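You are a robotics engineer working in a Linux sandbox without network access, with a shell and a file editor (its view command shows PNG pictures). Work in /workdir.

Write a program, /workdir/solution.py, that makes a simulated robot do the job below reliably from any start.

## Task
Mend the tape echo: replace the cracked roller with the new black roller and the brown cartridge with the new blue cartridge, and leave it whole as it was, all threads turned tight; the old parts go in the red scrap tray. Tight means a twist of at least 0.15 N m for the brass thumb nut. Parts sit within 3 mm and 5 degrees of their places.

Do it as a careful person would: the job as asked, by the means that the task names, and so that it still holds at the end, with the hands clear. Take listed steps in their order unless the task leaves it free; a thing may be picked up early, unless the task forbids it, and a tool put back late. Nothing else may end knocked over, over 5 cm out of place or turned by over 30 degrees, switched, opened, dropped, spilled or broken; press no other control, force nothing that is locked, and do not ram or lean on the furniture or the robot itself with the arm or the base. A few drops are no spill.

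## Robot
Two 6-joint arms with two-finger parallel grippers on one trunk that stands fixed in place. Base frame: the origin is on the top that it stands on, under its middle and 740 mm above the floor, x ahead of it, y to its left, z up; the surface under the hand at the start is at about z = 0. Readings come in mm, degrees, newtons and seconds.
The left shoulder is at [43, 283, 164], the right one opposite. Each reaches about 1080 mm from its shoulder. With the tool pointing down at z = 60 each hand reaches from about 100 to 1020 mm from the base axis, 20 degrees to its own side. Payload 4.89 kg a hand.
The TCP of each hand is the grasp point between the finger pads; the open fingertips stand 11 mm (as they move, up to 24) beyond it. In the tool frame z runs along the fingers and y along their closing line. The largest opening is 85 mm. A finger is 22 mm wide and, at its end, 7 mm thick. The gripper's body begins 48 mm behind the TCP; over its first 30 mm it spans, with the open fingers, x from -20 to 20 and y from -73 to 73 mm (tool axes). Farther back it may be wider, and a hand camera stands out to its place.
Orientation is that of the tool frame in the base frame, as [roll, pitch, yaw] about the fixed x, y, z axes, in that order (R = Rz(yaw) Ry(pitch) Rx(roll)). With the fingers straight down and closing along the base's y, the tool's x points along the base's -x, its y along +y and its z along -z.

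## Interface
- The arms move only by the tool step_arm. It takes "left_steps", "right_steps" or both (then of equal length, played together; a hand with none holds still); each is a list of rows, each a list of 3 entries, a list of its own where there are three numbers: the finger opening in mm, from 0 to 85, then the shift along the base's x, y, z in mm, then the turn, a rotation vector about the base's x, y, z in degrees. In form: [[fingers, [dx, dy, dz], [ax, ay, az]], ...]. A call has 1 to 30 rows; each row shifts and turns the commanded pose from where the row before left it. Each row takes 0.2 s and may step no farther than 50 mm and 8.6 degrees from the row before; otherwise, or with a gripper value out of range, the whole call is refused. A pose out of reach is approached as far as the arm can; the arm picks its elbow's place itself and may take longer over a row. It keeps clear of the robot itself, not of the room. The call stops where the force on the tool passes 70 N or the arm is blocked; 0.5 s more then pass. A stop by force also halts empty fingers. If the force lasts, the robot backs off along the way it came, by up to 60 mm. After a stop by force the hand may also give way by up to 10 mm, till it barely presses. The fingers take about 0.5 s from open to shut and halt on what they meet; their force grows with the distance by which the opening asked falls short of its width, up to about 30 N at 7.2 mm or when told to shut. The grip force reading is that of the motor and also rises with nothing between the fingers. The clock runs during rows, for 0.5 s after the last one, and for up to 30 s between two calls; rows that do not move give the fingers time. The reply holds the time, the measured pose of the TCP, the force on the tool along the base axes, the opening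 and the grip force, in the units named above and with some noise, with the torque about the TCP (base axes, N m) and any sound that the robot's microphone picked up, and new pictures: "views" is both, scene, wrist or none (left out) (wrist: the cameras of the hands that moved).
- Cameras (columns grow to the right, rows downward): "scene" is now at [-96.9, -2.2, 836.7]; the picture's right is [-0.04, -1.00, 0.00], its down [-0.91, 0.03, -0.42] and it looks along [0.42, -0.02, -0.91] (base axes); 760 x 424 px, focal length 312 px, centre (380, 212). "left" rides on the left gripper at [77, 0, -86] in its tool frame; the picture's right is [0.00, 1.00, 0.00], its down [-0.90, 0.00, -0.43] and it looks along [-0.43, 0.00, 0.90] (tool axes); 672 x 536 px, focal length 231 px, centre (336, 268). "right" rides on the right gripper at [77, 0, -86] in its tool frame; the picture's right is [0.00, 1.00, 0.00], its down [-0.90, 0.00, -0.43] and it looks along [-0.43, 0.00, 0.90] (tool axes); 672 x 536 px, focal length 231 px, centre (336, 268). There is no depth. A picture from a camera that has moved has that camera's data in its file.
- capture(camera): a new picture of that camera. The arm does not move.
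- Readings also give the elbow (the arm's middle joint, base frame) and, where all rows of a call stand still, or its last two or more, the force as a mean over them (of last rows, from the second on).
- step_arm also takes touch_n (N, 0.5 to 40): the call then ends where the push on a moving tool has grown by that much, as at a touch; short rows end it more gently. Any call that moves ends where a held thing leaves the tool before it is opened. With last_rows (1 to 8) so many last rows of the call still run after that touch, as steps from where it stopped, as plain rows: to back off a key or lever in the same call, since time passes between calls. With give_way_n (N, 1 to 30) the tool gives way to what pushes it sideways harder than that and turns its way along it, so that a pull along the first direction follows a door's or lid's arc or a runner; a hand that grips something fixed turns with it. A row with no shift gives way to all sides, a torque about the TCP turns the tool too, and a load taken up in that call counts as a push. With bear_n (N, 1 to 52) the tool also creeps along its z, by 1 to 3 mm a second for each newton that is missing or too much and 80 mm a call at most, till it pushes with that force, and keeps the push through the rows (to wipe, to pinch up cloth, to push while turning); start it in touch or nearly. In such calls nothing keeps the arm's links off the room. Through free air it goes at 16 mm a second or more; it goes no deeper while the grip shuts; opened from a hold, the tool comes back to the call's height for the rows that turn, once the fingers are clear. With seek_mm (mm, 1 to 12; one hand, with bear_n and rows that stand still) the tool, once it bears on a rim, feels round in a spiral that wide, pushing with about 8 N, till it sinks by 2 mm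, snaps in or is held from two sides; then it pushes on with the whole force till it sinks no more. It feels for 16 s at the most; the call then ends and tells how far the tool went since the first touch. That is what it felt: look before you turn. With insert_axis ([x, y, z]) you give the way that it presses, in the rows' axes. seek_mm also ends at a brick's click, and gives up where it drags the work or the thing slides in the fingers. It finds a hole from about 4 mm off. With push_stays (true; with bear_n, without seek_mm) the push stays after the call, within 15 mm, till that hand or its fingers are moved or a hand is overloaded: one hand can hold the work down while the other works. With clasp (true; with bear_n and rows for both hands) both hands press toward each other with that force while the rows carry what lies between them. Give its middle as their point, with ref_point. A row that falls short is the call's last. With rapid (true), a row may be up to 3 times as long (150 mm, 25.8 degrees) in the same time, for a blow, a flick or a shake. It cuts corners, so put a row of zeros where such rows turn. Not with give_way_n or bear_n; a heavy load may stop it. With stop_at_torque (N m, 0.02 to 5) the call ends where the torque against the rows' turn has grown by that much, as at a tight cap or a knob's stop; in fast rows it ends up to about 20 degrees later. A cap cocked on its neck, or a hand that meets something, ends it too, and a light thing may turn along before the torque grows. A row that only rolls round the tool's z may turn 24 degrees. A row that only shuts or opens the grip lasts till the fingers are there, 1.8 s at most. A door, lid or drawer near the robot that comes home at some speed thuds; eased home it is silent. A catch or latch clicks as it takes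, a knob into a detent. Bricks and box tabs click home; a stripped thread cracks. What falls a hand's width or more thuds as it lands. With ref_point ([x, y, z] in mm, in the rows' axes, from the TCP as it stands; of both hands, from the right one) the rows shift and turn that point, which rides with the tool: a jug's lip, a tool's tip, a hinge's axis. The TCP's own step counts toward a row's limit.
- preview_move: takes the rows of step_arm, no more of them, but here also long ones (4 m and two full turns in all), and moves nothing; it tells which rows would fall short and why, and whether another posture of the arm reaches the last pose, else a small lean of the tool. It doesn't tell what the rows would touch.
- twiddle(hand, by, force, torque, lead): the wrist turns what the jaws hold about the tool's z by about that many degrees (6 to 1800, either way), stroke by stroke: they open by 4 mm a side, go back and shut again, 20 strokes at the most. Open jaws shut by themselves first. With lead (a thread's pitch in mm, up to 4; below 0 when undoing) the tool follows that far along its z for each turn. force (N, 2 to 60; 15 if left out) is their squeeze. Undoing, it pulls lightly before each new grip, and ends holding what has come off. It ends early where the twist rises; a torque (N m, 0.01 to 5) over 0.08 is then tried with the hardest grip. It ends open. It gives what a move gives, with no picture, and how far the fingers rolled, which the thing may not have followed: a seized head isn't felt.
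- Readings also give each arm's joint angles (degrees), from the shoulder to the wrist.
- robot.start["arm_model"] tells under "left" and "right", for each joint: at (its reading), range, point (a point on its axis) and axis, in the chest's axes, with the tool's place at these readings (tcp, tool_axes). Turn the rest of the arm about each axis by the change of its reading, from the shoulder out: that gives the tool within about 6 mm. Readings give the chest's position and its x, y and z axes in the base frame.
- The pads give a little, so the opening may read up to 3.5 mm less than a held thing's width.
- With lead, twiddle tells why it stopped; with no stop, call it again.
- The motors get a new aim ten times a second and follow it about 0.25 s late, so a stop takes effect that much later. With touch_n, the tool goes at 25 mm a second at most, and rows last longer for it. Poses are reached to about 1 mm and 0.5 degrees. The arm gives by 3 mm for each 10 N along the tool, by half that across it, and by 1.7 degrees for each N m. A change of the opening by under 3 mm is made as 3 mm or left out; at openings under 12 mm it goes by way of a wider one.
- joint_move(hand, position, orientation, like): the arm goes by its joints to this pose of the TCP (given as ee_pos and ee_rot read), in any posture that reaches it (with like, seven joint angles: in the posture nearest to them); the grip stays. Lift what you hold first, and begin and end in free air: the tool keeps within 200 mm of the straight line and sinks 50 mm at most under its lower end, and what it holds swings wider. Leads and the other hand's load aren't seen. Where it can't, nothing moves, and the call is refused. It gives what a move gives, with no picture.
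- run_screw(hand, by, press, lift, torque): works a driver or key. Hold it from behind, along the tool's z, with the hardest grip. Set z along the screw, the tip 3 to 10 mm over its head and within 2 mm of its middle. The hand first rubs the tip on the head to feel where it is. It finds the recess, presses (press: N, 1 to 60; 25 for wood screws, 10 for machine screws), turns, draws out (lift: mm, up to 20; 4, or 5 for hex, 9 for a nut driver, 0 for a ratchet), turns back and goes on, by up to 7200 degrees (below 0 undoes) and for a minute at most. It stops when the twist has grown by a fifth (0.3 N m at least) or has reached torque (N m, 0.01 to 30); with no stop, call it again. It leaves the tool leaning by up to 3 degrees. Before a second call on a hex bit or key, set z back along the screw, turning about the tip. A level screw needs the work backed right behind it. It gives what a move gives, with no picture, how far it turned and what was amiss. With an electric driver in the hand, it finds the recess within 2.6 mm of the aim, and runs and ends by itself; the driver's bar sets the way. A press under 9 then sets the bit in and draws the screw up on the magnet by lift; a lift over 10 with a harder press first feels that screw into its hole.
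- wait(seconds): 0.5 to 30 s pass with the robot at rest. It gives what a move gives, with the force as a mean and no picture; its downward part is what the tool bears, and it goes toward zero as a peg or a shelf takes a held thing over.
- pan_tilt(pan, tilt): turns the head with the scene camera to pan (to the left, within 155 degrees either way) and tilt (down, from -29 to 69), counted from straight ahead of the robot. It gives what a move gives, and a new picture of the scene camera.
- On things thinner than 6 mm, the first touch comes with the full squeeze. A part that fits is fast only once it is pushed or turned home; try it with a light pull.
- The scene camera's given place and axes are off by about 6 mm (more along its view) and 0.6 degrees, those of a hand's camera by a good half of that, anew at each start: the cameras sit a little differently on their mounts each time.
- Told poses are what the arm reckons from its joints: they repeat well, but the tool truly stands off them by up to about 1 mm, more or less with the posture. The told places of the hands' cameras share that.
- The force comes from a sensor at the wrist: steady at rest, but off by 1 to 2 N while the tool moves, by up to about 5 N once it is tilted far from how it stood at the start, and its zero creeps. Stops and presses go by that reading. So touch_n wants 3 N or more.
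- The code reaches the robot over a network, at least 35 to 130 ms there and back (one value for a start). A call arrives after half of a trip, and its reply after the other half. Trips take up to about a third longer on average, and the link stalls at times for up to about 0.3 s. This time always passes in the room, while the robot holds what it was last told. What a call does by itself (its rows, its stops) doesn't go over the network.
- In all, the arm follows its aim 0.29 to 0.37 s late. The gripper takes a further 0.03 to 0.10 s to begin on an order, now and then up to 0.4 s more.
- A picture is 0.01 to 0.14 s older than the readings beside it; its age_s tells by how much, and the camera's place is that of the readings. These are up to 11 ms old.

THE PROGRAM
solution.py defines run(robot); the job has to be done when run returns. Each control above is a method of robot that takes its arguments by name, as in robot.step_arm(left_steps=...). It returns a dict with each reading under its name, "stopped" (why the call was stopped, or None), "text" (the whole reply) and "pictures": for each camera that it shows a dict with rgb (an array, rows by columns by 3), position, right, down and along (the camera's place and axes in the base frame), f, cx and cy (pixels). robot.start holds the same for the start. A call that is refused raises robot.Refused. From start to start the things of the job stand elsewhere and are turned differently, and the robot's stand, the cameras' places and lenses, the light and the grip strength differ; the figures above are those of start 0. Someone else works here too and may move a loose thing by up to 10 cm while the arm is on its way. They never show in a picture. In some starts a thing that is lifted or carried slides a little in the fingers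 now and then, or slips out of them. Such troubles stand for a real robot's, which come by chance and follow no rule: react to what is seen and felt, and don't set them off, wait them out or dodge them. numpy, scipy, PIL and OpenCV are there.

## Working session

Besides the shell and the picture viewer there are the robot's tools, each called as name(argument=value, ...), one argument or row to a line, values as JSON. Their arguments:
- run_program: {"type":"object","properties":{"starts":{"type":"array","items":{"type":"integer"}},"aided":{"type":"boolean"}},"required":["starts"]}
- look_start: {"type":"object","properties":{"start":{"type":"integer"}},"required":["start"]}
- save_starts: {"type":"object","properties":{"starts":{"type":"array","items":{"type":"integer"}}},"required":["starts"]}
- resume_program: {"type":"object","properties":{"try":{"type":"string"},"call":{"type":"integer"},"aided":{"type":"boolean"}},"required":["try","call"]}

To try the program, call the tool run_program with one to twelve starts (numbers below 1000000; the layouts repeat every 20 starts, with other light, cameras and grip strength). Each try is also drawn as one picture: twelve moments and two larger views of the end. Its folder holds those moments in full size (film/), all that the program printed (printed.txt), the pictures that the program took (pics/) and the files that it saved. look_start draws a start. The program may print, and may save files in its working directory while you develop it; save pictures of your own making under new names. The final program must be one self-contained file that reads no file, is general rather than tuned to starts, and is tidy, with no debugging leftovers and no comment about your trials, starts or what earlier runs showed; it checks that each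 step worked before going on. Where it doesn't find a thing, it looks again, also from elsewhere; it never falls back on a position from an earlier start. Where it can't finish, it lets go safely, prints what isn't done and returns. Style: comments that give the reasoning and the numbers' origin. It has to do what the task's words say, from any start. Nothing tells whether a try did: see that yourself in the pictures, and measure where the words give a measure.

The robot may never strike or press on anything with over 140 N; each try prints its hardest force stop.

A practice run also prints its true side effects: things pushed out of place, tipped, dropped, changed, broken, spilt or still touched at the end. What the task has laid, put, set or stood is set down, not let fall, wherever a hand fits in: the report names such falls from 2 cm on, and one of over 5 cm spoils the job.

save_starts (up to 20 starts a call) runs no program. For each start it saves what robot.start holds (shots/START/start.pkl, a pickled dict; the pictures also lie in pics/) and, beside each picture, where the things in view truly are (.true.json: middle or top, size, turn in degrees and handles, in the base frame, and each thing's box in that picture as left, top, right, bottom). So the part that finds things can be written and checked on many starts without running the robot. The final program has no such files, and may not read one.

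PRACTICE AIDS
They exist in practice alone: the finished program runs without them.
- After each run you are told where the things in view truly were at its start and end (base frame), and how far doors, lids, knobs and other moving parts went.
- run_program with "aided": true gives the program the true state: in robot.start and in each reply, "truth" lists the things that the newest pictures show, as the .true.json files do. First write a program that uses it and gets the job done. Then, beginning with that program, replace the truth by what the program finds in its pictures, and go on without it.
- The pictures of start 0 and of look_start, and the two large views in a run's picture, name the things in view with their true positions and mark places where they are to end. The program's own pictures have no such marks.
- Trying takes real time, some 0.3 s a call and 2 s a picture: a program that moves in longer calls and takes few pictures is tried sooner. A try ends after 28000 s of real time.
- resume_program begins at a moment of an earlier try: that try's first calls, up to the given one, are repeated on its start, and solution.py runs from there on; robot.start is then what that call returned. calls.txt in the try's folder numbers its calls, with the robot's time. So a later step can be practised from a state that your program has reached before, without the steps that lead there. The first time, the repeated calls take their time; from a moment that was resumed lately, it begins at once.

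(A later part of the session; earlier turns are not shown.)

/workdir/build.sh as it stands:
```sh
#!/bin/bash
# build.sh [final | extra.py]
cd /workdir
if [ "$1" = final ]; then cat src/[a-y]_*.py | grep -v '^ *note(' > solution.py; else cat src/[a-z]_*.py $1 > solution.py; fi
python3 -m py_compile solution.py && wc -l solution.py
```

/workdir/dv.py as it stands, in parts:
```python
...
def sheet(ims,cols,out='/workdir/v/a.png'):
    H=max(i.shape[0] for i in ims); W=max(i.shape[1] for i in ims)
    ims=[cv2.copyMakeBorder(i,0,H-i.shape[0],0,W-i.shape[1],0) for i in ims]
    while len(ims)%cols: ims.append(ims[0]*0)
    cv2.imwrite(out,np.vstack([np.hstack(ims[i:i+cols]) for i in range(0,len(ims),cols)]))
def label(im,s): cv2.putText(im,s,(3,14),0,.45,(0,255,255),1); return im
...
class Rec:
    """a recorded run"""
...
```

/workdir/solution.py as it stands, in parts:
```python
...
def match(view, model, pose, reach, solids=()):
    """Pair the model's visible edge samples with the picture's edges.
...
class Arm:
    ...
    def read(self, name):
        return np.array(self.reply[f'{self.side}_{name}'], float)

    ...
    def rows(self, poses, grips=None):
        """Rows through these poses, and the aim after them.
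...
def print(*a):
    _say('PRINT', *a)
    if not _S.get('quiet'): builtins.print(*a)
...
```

run_program(
  starts=[61209,62001,62102,62203,62306,62408],
  aided=true,
)

```text
start 61209: the program ran to its end; ended at 1079 s after 699 calls; force stops 0; side effects: none; picture: runs/054_start61209/film.png
truly, at the start (base frame, mm): green tape echo middle [242.0, -60.0, 65.0], turned -88.0 degrees; new black roller middle [408.0, 124.0, 15.0], turned -78.0 degrees; blue cartridge middle [393.0, 232.0, 18.0], turned 169.0 degrees; cream head cover middle [270.0, -59.0, 107.0], turned -88.0 degrees; brass thumb nut middle [267.0, 26.0, 122.0], turned -88.0 degrees; brass thumb nut middle [273.0, -144.0, 122.0], turned -88.0 degrees; scrap tray top [380.0, -319.0, 4.0], turned -105.0 degrees; tape echo leaflet middle [633.0, -78.0, 133.0], turned -91.0 degrees; red scrap tray middle [380.0, -319.0, 13.0], turned -105.0 degrees; spares board middle [370.0, 178.0, 4.0], turned -96.0 degrees; green t-shirt middle [616.0, -447.0, 34.0], its own corners (two of the hem, then the upper outer ends) [[547.0, -447.0, 2.0], [604.0, -447.0, 1.0], [645.0, -541.0, 1.0], [557.0, -365.0, 5.0]], the middle of its top edge [707.0, -452.0, 2.0], 21% lying open; napkin middle [632.0, 312.0, 18.0], its own corners [[656.0, 421.0, 1.0], [612.0, 339.0, 2.0], [596.0, 180.0, 1.0], [684.0, 289.0, 1.0]], 26% lying open
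truly, at the end (base frame, mm): green tape echo middle [242.0, -60.0, 65.0], turned -88.0 degrees; cream head cover middle [270.0, -58.0, 107.0], turned -88.0 degrees; brass thumb nut middle [267.0, 26.0, 122.0], turned 121.0 degrees; brass thumb nut middle [273.0, -144.0, 122.0], turned 44.0 degrees; cracked roller middle [368.0, -275.0, 11.0], turned -72.0 degrees; brown cartridge middle [377.0, -339.0, 14.0], turned -90.0 degrees; scrap tray top [380.0, -319.0, 4.0], turned -105.0 degrees
4 drops; ['The tape echo is mended, and the old parts are in the tray.'] 4 retries

start 62001: the program ran to its end; ended at 1427 s after 912 calls; force stops 0; side effects: none; picture: runs/054_start62001/film.png
truly, at the start (base frame, mm): green tape echo middle [268.0, -62.0, 65.0], turned -102.0 degrees; new black roller middle [335.0, 162.0, 15.0], turned 32.0 degrees; blue cartridge middle [316.0, 256.0, 18.0], turned -9.0 degrees; cream head cover middle [295.0, -68.0, 107.0], turned -102.0 degrees; brass thumb nut middle [313.0, 15.0, 122.0], turned -102.0 degrees; brass thumb nut middle [277.0, -151.0, 122.0], turned -102.0 degrees; scrap tray top [255.0, -328.0, 4.0], turned -89.0 degrees; green t-shirt middle [516.0, -447.0, 34.0], its own corners (two of the hem, then the upper outer ends) [[447.0, -447.0, 2.0], [504.0, -447.0, 1.0], [545.0, -541.0, 1.0], [457.0, -365.0, 5.0]], the middle of its top edge [607.0, -452.0, 2.0], 21% lying open; tape echo leaflet middle [530.0, -70.0, 133.0], turned -90.0 degrees; red scrap tray middle [255.0, -328.0, 13.0], turned -89.0 degrees
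truly, at the end (base frame, mm): green tape echo middle [268.0, -62.0, 65.0], turned -102.0 degrees; cream head cover middle [294.0, -69.0, 107.0], turned -102.0 degrees; brass thumb nut middle [313.0, 15.0, 122.0], turned 10.0 degrees; brass thumb nut middle [277.0, -151.0, 122.0], turned -57.0 degrees; cracked roller middle [281.0, -292.0, 11.0], turned 139.0 degrees; brown cartridge middle [241.0, -340.0, 14.0], turned -90.0 degrees; scrap tray top [255.0, -328.0, 4.0], turned -89.0 degrees
6 drops; ['The tape echo is mended, and the old parts are in the tray.'] 8 retries

start 62102: the program ran to its end; ended at 1319 s after 891 calls; force stops 0; side effects: none; picture: runs/054_start62102/film.png
truly, at the start (base frame, mm): green tape echo middle [253.0, 31.0, 65.0], turned -100.0 degrees; new black roller middle [367.0, 203.0, 13.0], turned 81.0 degrees; blue cartridge middle [453.0, 232.0, 18.0], turned -48.0 degrees; cream head cover middle [281.0, 27.0, 107.0], turned -100.0 degrees; brass thumb nut middle [295.0, 111.0, 122.0], turned -100.0 degrees; brass thumb nut middle [266.0, -57.0, 122.0], turned -100.0 degrees; scrap tray top [435.0, -223.0, 4.0], turned -95.0 degrees; tape echo leaflet middle [631.0, 32.0, 133.0], turned -90.0 degrees; green t-shirt middle [616.0, -347.0, 34.0], its own corners (two of the hem, then the upper outer ends) [[547.0, -347.0, 2.0], [604.0, -347.0, 1.0], [644.0, -441.0, 1.0], [557.0, -265.0, 5.0]], the middle of its top edge [707.0, -353.0, 2.0], 21% lying open; red scrap tray middle [435.0, -223.0, 13.0], turned -95.0 degrees; spares board middle [403.0, 280.0, 4.0], turned -93.0 degrees; napkin middle [632.0, 412.0, 18.0], its own corners [[656.0, 521.0, 1.0], [612.0, 439.0, 2.0], [596.0, 280.0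, 1.0], [684.0, 389.0, 1.0]], 26% lying open
truly, at the end (base frame, mm): green tape echo middle [253.0, 31.0, 65.0], turned -100.0 degrees; cream head cover middle [281.0, 26.0, 107.0], turned -99.0 degrees; brass thumb nut middle [295.0, 111.0, 122.0], turned -82.0 degrees; brass thumb nut middle [266.0, -57.0, 122.0], turned -30.0 degrees; cracked roller middle [413.0, -181.0, 11.0], turned -29.0 degrees; brown cartridge middle [450.0, -185.0, 21.0], turned -93.0 degrees; scrap tray top [433.0, -223.0, 4.0], turned -95.0 degrees
6 drops; ['The tape echo is mended, and the old parts are in the tray.'] 7 retries

start 62203: the program ran to its end; ended at 1311 s after 840 calls; force stops 0; side effects: none; picture: runs/054_start62203/film.png
truly, at the start (base frame, mm): green tape echo middle [286.0, 31.0, 65.0], turned -93.0 degrees; new black roller middle [402.0, 259.0, 15.0], turned 96.0 degrees; blue cartridge middle [322.0, 325.0, 18.0], turned -105.0 degrees; cream head cover middle [314.0, 30.0, 107.0], turned -93.0 degrees; brass thumb nut middle [318.0, 115.0, 122.0], turned -93.0 degrees; brass thumb nut middle [310.0, -55.0, 122.0], turned -93.0 degrees; scrap tray top [323.0, -228.0, 4.0], turned -117.0 degrees; green t-shirt middle [566.0, -347.0, 34.0], its own corners (two of the hem, then the upper outer ends) [[497.0, -347.0, 2.0], [554.0, -347.0, 1.0], [594.0, -441.0, 1.0], [507.0, -265.0, 5.0]], the middle of its top edge [657.0, -353.0, 2.0], 21% lying open; tape echo leaflet middle [585.0, 51.0, 133.0], turned -90.0 degrees; red scrap tray middle [323.0, -228.0, 13.0], turned -117.0 degrees; napkin middle [582.0, 412.0, 18.0], its own corners [[606.0, 521.0, 1.0], [562.0, 439.0, 2.0], [546.0, 280.0, 1.0], [634.0, 389.0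, 1.0]], 26% lying open; spares board middle [351.0, 285.0, 4.0], turned -86.0 degrees
truly, at the end (base frame, mm): green tape echo middle [286.0, 32.0, 65.0], turned -93.0 degrees; cream head cover middle [315.0, 30.0, 107.0], turned -93.0 degrees; brass thumb nut middle [318.0, 115.0, 122.0], turned -11.0 degrees; brass thumb nut middle [310.0, -55.0, 122.0], turned -35.0 degrees; cracked roller middle [385.0, -203.0, 11.0], turned -141.0 degrees; brown cartridge middle [328.0, -212.0, 14.0], turned -90.0 degrees; scrap tray top [322.0, -230.0, 4.0], turned -117.0 degrees; tape echo leaflet middle [585.0, 51.0, 133.0], turned -90.0 degrees
4 drops; ['The tape echo is mended, and the old parts are in the tray.'] 4 retries

start 62306: the program ran to its end; ended at 902 s after 302 calls; force stops 0; side effects: none; picture: runs/054_start62306/film.png
truly, at the start (base frame, mm): green tape echo middle [184.0, -76.0, 65.0], turned -97.0 degrees; new black roller middle [275.0, 169.0, 13.0], turned 20.0 degrees; blue cartridge middle [350.0, 256.0, 18.0], turned 15.0 degrees; cream head cover middle [212.0, -79.0, 107.0], turned -97.0 degrees; brass thumb nut middle [222.0, 5.0, 122.0], turned -97.0 degrees; brass thumb nut middle [202.0, -163.0, 122.0], turned -97.0 degrees; scrap tray top [307.0, -325.0, 4.0], turned -78.0 degrees; tape echo leaflet middle [533.0, -65.0, 133.0], turned -90.0 degrees; green t-shirt middle [516.0, -447.0, 34.0], its own corners (two of the hem, then the upper outer ends) [[447.0, -447.0, 2.0], [504.0, -447.0, 1.0], [545.0, -541.0, 1.0], [457.0, -365.0, 5.0]], the middle of its top edge [607.0, -452.0, 2.0], 21% lying open; napkin middle [532.0, 312.0, 18.0], its own corners [[556.0, 421.0, 1.0], [512.0, 339.0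, 2.0], [496.0, 180.0, 1.0], [584.0, 289.0, 1.0]], 26% lying open; spares board middle [331.0, 187.0, 4.0], turned -93.0 degrees; red scrap tray middle [307.0, -325.0, 13.0], turned -78.0 degrees
truly, at the end (base frame, mm): green tape echo middle [184.0, -76.0, 65.0], turned -97.0 degrees; new black roller middle [275.0, 169.0, 13.0], turned 20.0 degrees; blue cartridge middle [350.0, 256.0, 18.0], turned 15.0 degrees; cream head cover middle [354.0, -72.0, 27.0], turned -106.0 degrees; red roller cap middle [191.0, -115.0, 102.0], turned -97.0 degrees; brass thumb nut middle [191.0, 164.0, 7.0], turned -21.0 degrees; cracked roller middle [191.0, -115.0, 90.0], turned -97.0 degrees; brown cartridge middle [216.0, -47.0, 90.0], turned -97.0 degrees; scrap tray top [307.0, -325.0, 4.0], turned -78.0 degrees
2 drops; ['Stopped: the cover is not to be seen. Not done: take off the cover; pull off the red cap; scrap the cracked roller; fit the new roller; click on'] 2 retries

start 62408: the program ran to its end; ended at 1212 s after 598 calls; force stops 0; side effects: none; picture: runs/054_start62408/film.png
truly, at the start (base frame, mm): green tape echo middle [225.0, -59.0, 65.0], turned -98.0 degrees; new black roller middle [364.0, 161.0, 15.0], turned 144.0 degrees; blue cartridge middle [443.0, 242.0, 18.0], turned 14.0 degrees; cream head cover middle [252.0, -63.0, 107.0], turned -98.0 degrees; brass thumb nut middle [265.0, 21.0, 122.0], turned -98.0 degrees; brass thumb nut middle [240.0, -147.0, 122.0], turned -98.0 degrees; scrap tray top [400.0, -321.0, 4.0], turned -112.0 degrees; red scrap tray middle [400.0, -321.0, 13.0], turned -112.0 degrees; tape echo leaflet middle [631.0, -75.0, 133.0], turned -92.0 degrees; green t-shirt middle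 [616.0, -447.0, 34.0], its own corners (two of the hem, then the upper outer ends) [[547.0, -447.0, 2.0], [604.0, -447.0, 1.0], [645.0, -541.0, 1.0], [557.0, -365.0, 5.0]], the middle of its top edge [707.0, -452.0, 2.0], 21% lying open; spares board middle [400.0, 180.0, 4.0], turned -90.0 degrees
truly, at the end (base frame, mm): green tape echo middle [225.0, -59.0, 65.0], turned -98.0 degrees; new black roller middle [230.0, -98.0, 90.0], turned 134.0 degrees; blue cartridge middle [257.0, -31.0, 90.0], turned -99.0 degrees; cream head cover middle [482.0, -40.0, 27.0], turned -89.0 degrees; red roller cap middle [230.0, -98.0, 102.0], turned -90.0 degrees; brass thumb nut middle [283.0, 181.0, 7.0], turned -10.0 degrees; brass thumb nut middle [376.0, -123.0, 7.0], turned 50.0 degrees; cracked roller middle [392.0, -276.0, 11.0], turned -89.0 degrees; brown cartridge middle [384.0, -341.0, 14.0], turned -90.0 degrees; scrap tray top [400.0, -321.0, 4.0], turned -112.0 degrees
3 drops; ['Stopped: the cover is not to be seen. Not done: put on the cover; tighten the left thumb nut; tighten the right thumb nut; check on the cracked '] 3 retries
```

```bash
cd /workdir; for s in 62306 62408; do f=runs/054_start$s/log.txt; n=$(grep -n "DROP cover" $f | tail -1 | cut -d: -f1); sed -n "$((n-1)),$((n+90))p" $f | cut -c1-170 | grep "\* \|PRINT" | head -24; echo; done; grep "brown\|PRINT" runs/054_start62102/log.txt | cut -c1-170 | tail -22
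```

```text
  * 182 DROP cover 0.00 [297.8 -49.9 175.6] tilt 0.2 yaw -2.9 | err [85.8 29.2 48.2] t0 y-97.0
PRINT Trying again: DROP.
  * 193 inspect cover 0.08 [305.  -91.5 141.1] tilt 27.6 yaw -103.9 | err [-46.6 -10.4  96. ] t180 y-106.0
  * 208 inspect cover 0.10 [ 200.9 -104.4   99. ] tilt 30.7 yaw 169.5 | err [-143.5  -36.4   54.5] t180 y-106.0
  * 214 inspect cover 0.15 [ 443.  -113.6   67.1] tilt 0.0 yaw -93.6 | err [ 89.  -41.6  19.7] t180 y-106.0
  * 220 inspect cover 0.11 [341.4   6.9 122.1] tilt 54.4 yaw 30.6 | err [-20.7  93.4  83.3] t180 y-106.0
  * 226 inspect cover 0.09 [382.9  11.4  71.9] tilt 56.6 yaw 78.0 | err [23.9 67.1 33.6] t180 y-106.0
  * 232 inspect cover 0.10 [300.9 -42.   77.8] tilt 60.0 yaw -49.9 | err [-67.5  40.2  40.6] t180 y-106.0
  * 238 inspect cover 0.21 [ 464.1 -341.8   80.2] tilt 26.6 yaw -75.3 | err [ 109.2 -260.7   35. ] t180 y-106.0
  * 262 inspect cover 0.12 [139.7 -63.6  92.8] tilt 18.7 yaw -115.9 | err [-212.4   14.6   46.5] t180 y-106.0
  * 268 inspect cover 0.06 [224.2 -73.3  82.7] tilt 22.1 yaw -6.4 | err [-128.4    6.2   36.8] t180 y-106.0
  * 274 inspect cover 0.10 [ 407.3 -371.7   74.9] tilt 29.8 yaw -85.5 | err [  54.7 -289.7   30.2] t180 y-106.0
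  * 280 inspect cover 0.12 [346.9 258.   83.3] tilt 22.1 yaw 158.5 | err [-14.2 326.9  37.4] t180 y-106.0
  * 286 inspect cover 0.21 [ 152.8 -102.4  102.2] tilt 29.8 yaw 3.0 | err [-201.9  -20.3   57.5] t180 y-106.0
  * 292 inspect cover 0.12 [ 433.3 -396.    83.9] tilt 29.2 yaw -120.4 | err [  79.7 -314.    39.1] t180 y-106.0
  * 298 inspect cover 0.23 [209.4 -43.  110.9] tilt 0.0 yaw 82.1 | err [-144.6   29.    63.5] t180 y-106.0
  * 298 trace Traceback (most recent call last):
PRINT Stopped: the cover is not to be seen. Not done: take off the cover; pull off the red cap; scrap the cracked roller; fit the new roller; click on the red cap; scrap 

  * 478 DROP cover 0.00 [354.9 -38.5 159.6] tilt 0.2 yaw 5.2 | err [-78.1 -17.5 112.2] t0 y-75.0
PRINT Trying again: DROP.
  * 489 inspect cover 0.11 [ 560.9 -378.1  102.7] tilt 54.6 yaw 30.9 | err [  64.4 -346.3   63.9] t180 y-89.0
  * 504 inspect cover 0.09 [252.2 -40.1 102.3] tilt 26.6 yaw 1.9 | err [-228.7    8.9   57.1] t180 y-89.0
  * 510 inspect cover 0.20 [229.2 -44.4 179.8] tilt 55.0 yaw 60.7 | err [-267.4    3.7  141.1] t180 y-89.0
  * 516 inspect cover 0.07 [554.1 -24.5  47.4] tilt 0.0 yaw 0.2 | err [72.1 15.5  0. ] t180 y-89.0
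  * 522 inspect cover 0.14 [ 553.  -418.    81.5] tilt 31.0 yaw -106.9 | err [  70.2 -367.5   37. ] t180 y-89.0
  * 528 inspect cover 0.10 [518.8  21.8  47.4] tilt 0.0 yaw 1.0 | err [36.8 61.8  0. ] t180 y-89.0
  * 534 inspect cover 0.10 [256.8 -34.3 100.1] tilt 28.8 yaw 60.9 | err [-228.9   -3.3   55.2] t180 y-89.0
  * 558 inspect cover 0.12 [245.5 -32.4 116.9] tilt 0.0 yaw 81.1 | err [-236.5    7.6   69.5] t180 y-89.0
  * 564 inspect cover 0.07 [578.1 -20.8  67.9] tilt 0.0 yaw 0.8 | err [96.1 19.2 20.5] t180 y-89.0
  * 570 inspect cover 0.06 [ 504.6 -124.    47.6] tilt 0.0 yaw 1.5 | err [ 22.6 -84.    0.2] t180 y-89.0
  * 576 inspect cover 0.13 [ 158.9 -131.4   87.6] tilt 0.0 yaw 1.8 | err [-323.1  -91.4   40.2] t180 y-89.0
  * 582 inspect cover 0.17 [248.9 -29.1 112.9] tilt 0.0 yaw 80.9 | err [-233.1   10.9   65.5] t180 y-89.0
  * 588 inspect cover 0.12 [256.  -35.9  98.8] tilt 29.2 yaw -0.8 | err [-225.5   14.    53.9] t180 y-89.0
  * 594 inspect cover 0.07 [544.9 -39.7  52.1] tilt 0.0 yaw 1.6 | err [62.9  0.3  4.7] t180 y-89.0
  * 594 trace Traceback (most recent call last):
PRINT Stopped: the cover is not to be seen. Not done: put on the cover; tighten the left thumb nut; tighten the right thumb nut; check on the cracked roller; check on the

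  * 403 confirm brown cartridge 0.95 [285.3  58.1  88.8] tilt 0.0 yaw -9.5 | err [-0.7  0.1 -1.2] t0 y-100.0
  * 406 confirm brown cartridge 0.92 [285.3  58.2  88.8] tilt 0.0 yaw -9.5 | err [-0.7  0.2 -1.2] t0 y-100.0
  * 408 hold brown cartridge 0.93 [284.9  57.6  89.2] tilt 0.1 yaw -9.5 | err [-1.1 -0.4 -0.8] t0 y-100.0 [-0.25 -0.67  0.37  0.06 -0.01 -0.02]
  * 423 inspect brown cartridge 0.86 [455.9 -29.   10. ] tilt 0.0 yaw 0.1 | err [-0.1 -0.   0. ] t0 y-90.0
  * 428 confirm brown cartridge 0.82 [455.3 -29.1  10. ] tilt 0.0 yaw 0.0 | err [-0.7 -0.1 -0. ] t0 y-90.0
  * 431 confirm brown cartridge 0.76 [455.  -28.9  10. ] tilt 0.1 yaw -0.1 | err [-1.   0.1 -0. ] t0 y-90.0
  * 433 hold brown cartridge 0.93 [456.1 -29.    8.5] tilt 0.4 yaw -0.1 | err [ 0.1  0.  -1.5] t0 y-90.0 [ 1.15 -0.4  -1.5  -0.01 -0.45  0.  ]
  * 437 DROP brown cartridge 0.00 [ 442.2 -206.5   47.1] tilt 0.2 yaw -0.0 | err [ -13.8 -177.5   37.1] t0 y-90.0
PRINT Trying again: DROP.
  * 448 inspect brown cartridge 0.90 [ 451.5 -185.    20.7] tilt 14.1 yaw -3.0 | err [-0.5 -0.  -0.3] t14 y-93.0
  * 454 inspect brown cartridge 0.94 [ 452.  -185.2   20.1] tilt 13.3 yaw -3.1 | err [ 0.  -0.2 -0.9] t14 y-93.0
  * 459 confirm brown cartridge 0.86 [ 452.  -184.9   20.1] tilt 13.3 yaw -3.3 | err [-0.   0.1 -0.9] t14 y-93.0
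PRINT Trying again: the fingers met something above the brown cartridge.
  * 479 inspect brown cartridge 0.94 [ 450.  -185.3   20.2] tilt 13.5 yaw -3.1 | err [-0.  -0.3 -0.8] t14 y-93.0
  * 482 done scrap the brown cartridge  
PRINT Trying again: DROP.
PRINT Trying again: DROP.
PRINT Trying again: DROP.
PRINT Trying again: DROP.
  * 884 inspect brown cartridge 0.94 [ 450.  -185.1   20.3] tilt 13.5 yaw -3.0 | err [-0.  -0.1 -0.7] t14 y-93.0
  * 887 done check on the brown cartridge  
PRINT The tape echo is mended, and the old parts are in the tray.
```

```bash
cd /workdir; python3 - <<'E'
import glob,os,re,collections
C=collections.Counter(); n=0; ns=0; rows=[]
for d in sorted(glob.glob('runs/*')):
    sol=open(d+'/solution.py').read() if os.path.exists(d+'/solution.py') else ''
    if 'DROP' in sol or not os.path.exists(d+'/log.txt'): continue
    L=open(d+'/log.txt').read().splitlines()
    if not any('done' in l and 'tighten' in l for l in L) and not any('left the tool' in l for l in L): continue
    n+=1; held=None; k=0
    for l in L:
        m=re.match(r'\s+\* \d+ hold ([a-z ]+) [\d.]+',l)
        if m: held=m.group(1)
        if 'left the tool' in l and not l.startswith('PRINT'):
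            C[held]+=1; k+=1; rows.append((d[5:],held,l[:110]))
    ns+=k>0
print(n,ns,C)
for r in rows:
    if r[1]=='cover': print(r)
# unaided finals
k=0;t=0
for d in sorted(glob.glob('runs/04[3-9]_*')):
    if os.path.exists(d+'/log.txt'): continue
    t+=1; s=open(d+'/printed.txt').read(); c=s.count('left the tool'); k+=c
print('finals',t,k)
E
grep -h "DROP cover" runs/*/log.txt | wc -l; ls runs/054_start62306/pics | tail -30 | head -3
```

```text
76 22 Counter({None: 19, 'right thumb nut': 10, 'blue cartridge': 4, 'new roller': 3, 'cover': 3, 'left thumb nut': 3})
('031_start110', 'cover', '380 t530 step 4 touch_n=20 [384.2, 396.0, 78.1] [179.7, -0.1, -165.1] F [-0.3, -0.2, 0.0] w 0.0 stopped in row')
('031_start117', 'cover', '429 t601 step 30 [351.2, 509.2, 145.4] [179.6, -0.3, -165.8] F [1.3, 0.8, 1.1] w 0.0 stopped in row 6 (left ha')
('032_start133', 'cover', '439 t594 step 30 [367.6, 409.6, 96.0] [-180.0, 0.1, -179.7] F [0.3, 1.0, -0.9] w 0.0 stopped in row 4 (left ha')
finals 59 10
26
296_left.json
296_left.png
299_left.json
```

```bash
cd /workdir; python3 - <<'E'
from dv import *
ims=[]
for run,ns in (('054_start62306',(193,214,203)),('054_start62408',(489,516,499))):
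    R=Rec(run)
    for n in ns:
        c=[c for c in R.caps if c<=n][-1]; ims.append(label(cv2.imread(R.files[c])[::-1,::-1].copy(),'%s %d'%(run,c)))
sheet(ims,3)
E
```

```text
(no output)
```

View /workdir/v/a.png

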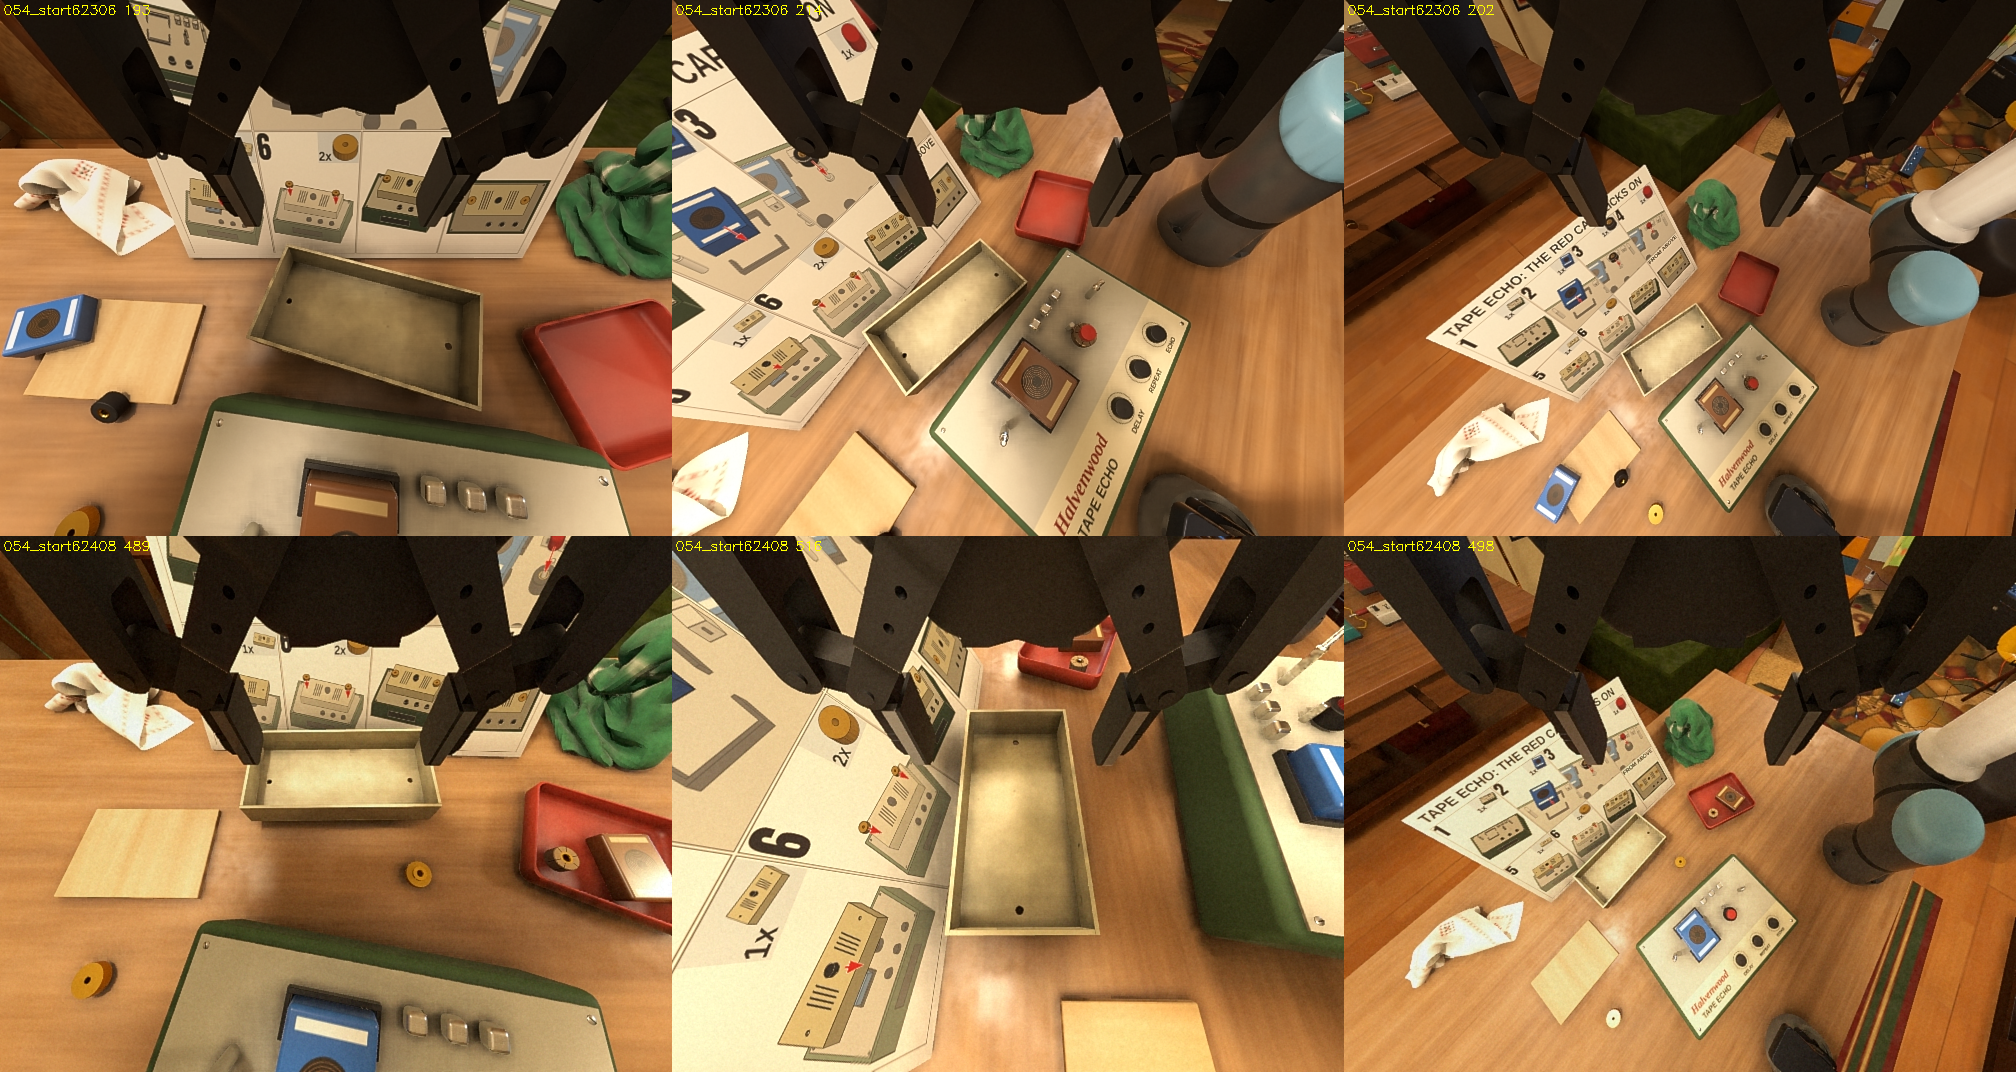

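```bash
cd /workdir; ./build.sh final; python3 /tmp/lint.py; cp solution.py /tmp/final_055.py; rm -rf /tmp/src_055; cp -r src /tmp/src_055; grep -n "note(\|open(\|pickle\|traceback\|truth" solution.py
```

```text
2045 solution.py
unused arg board_edges eye
unused arg leaflet_edges eye
```

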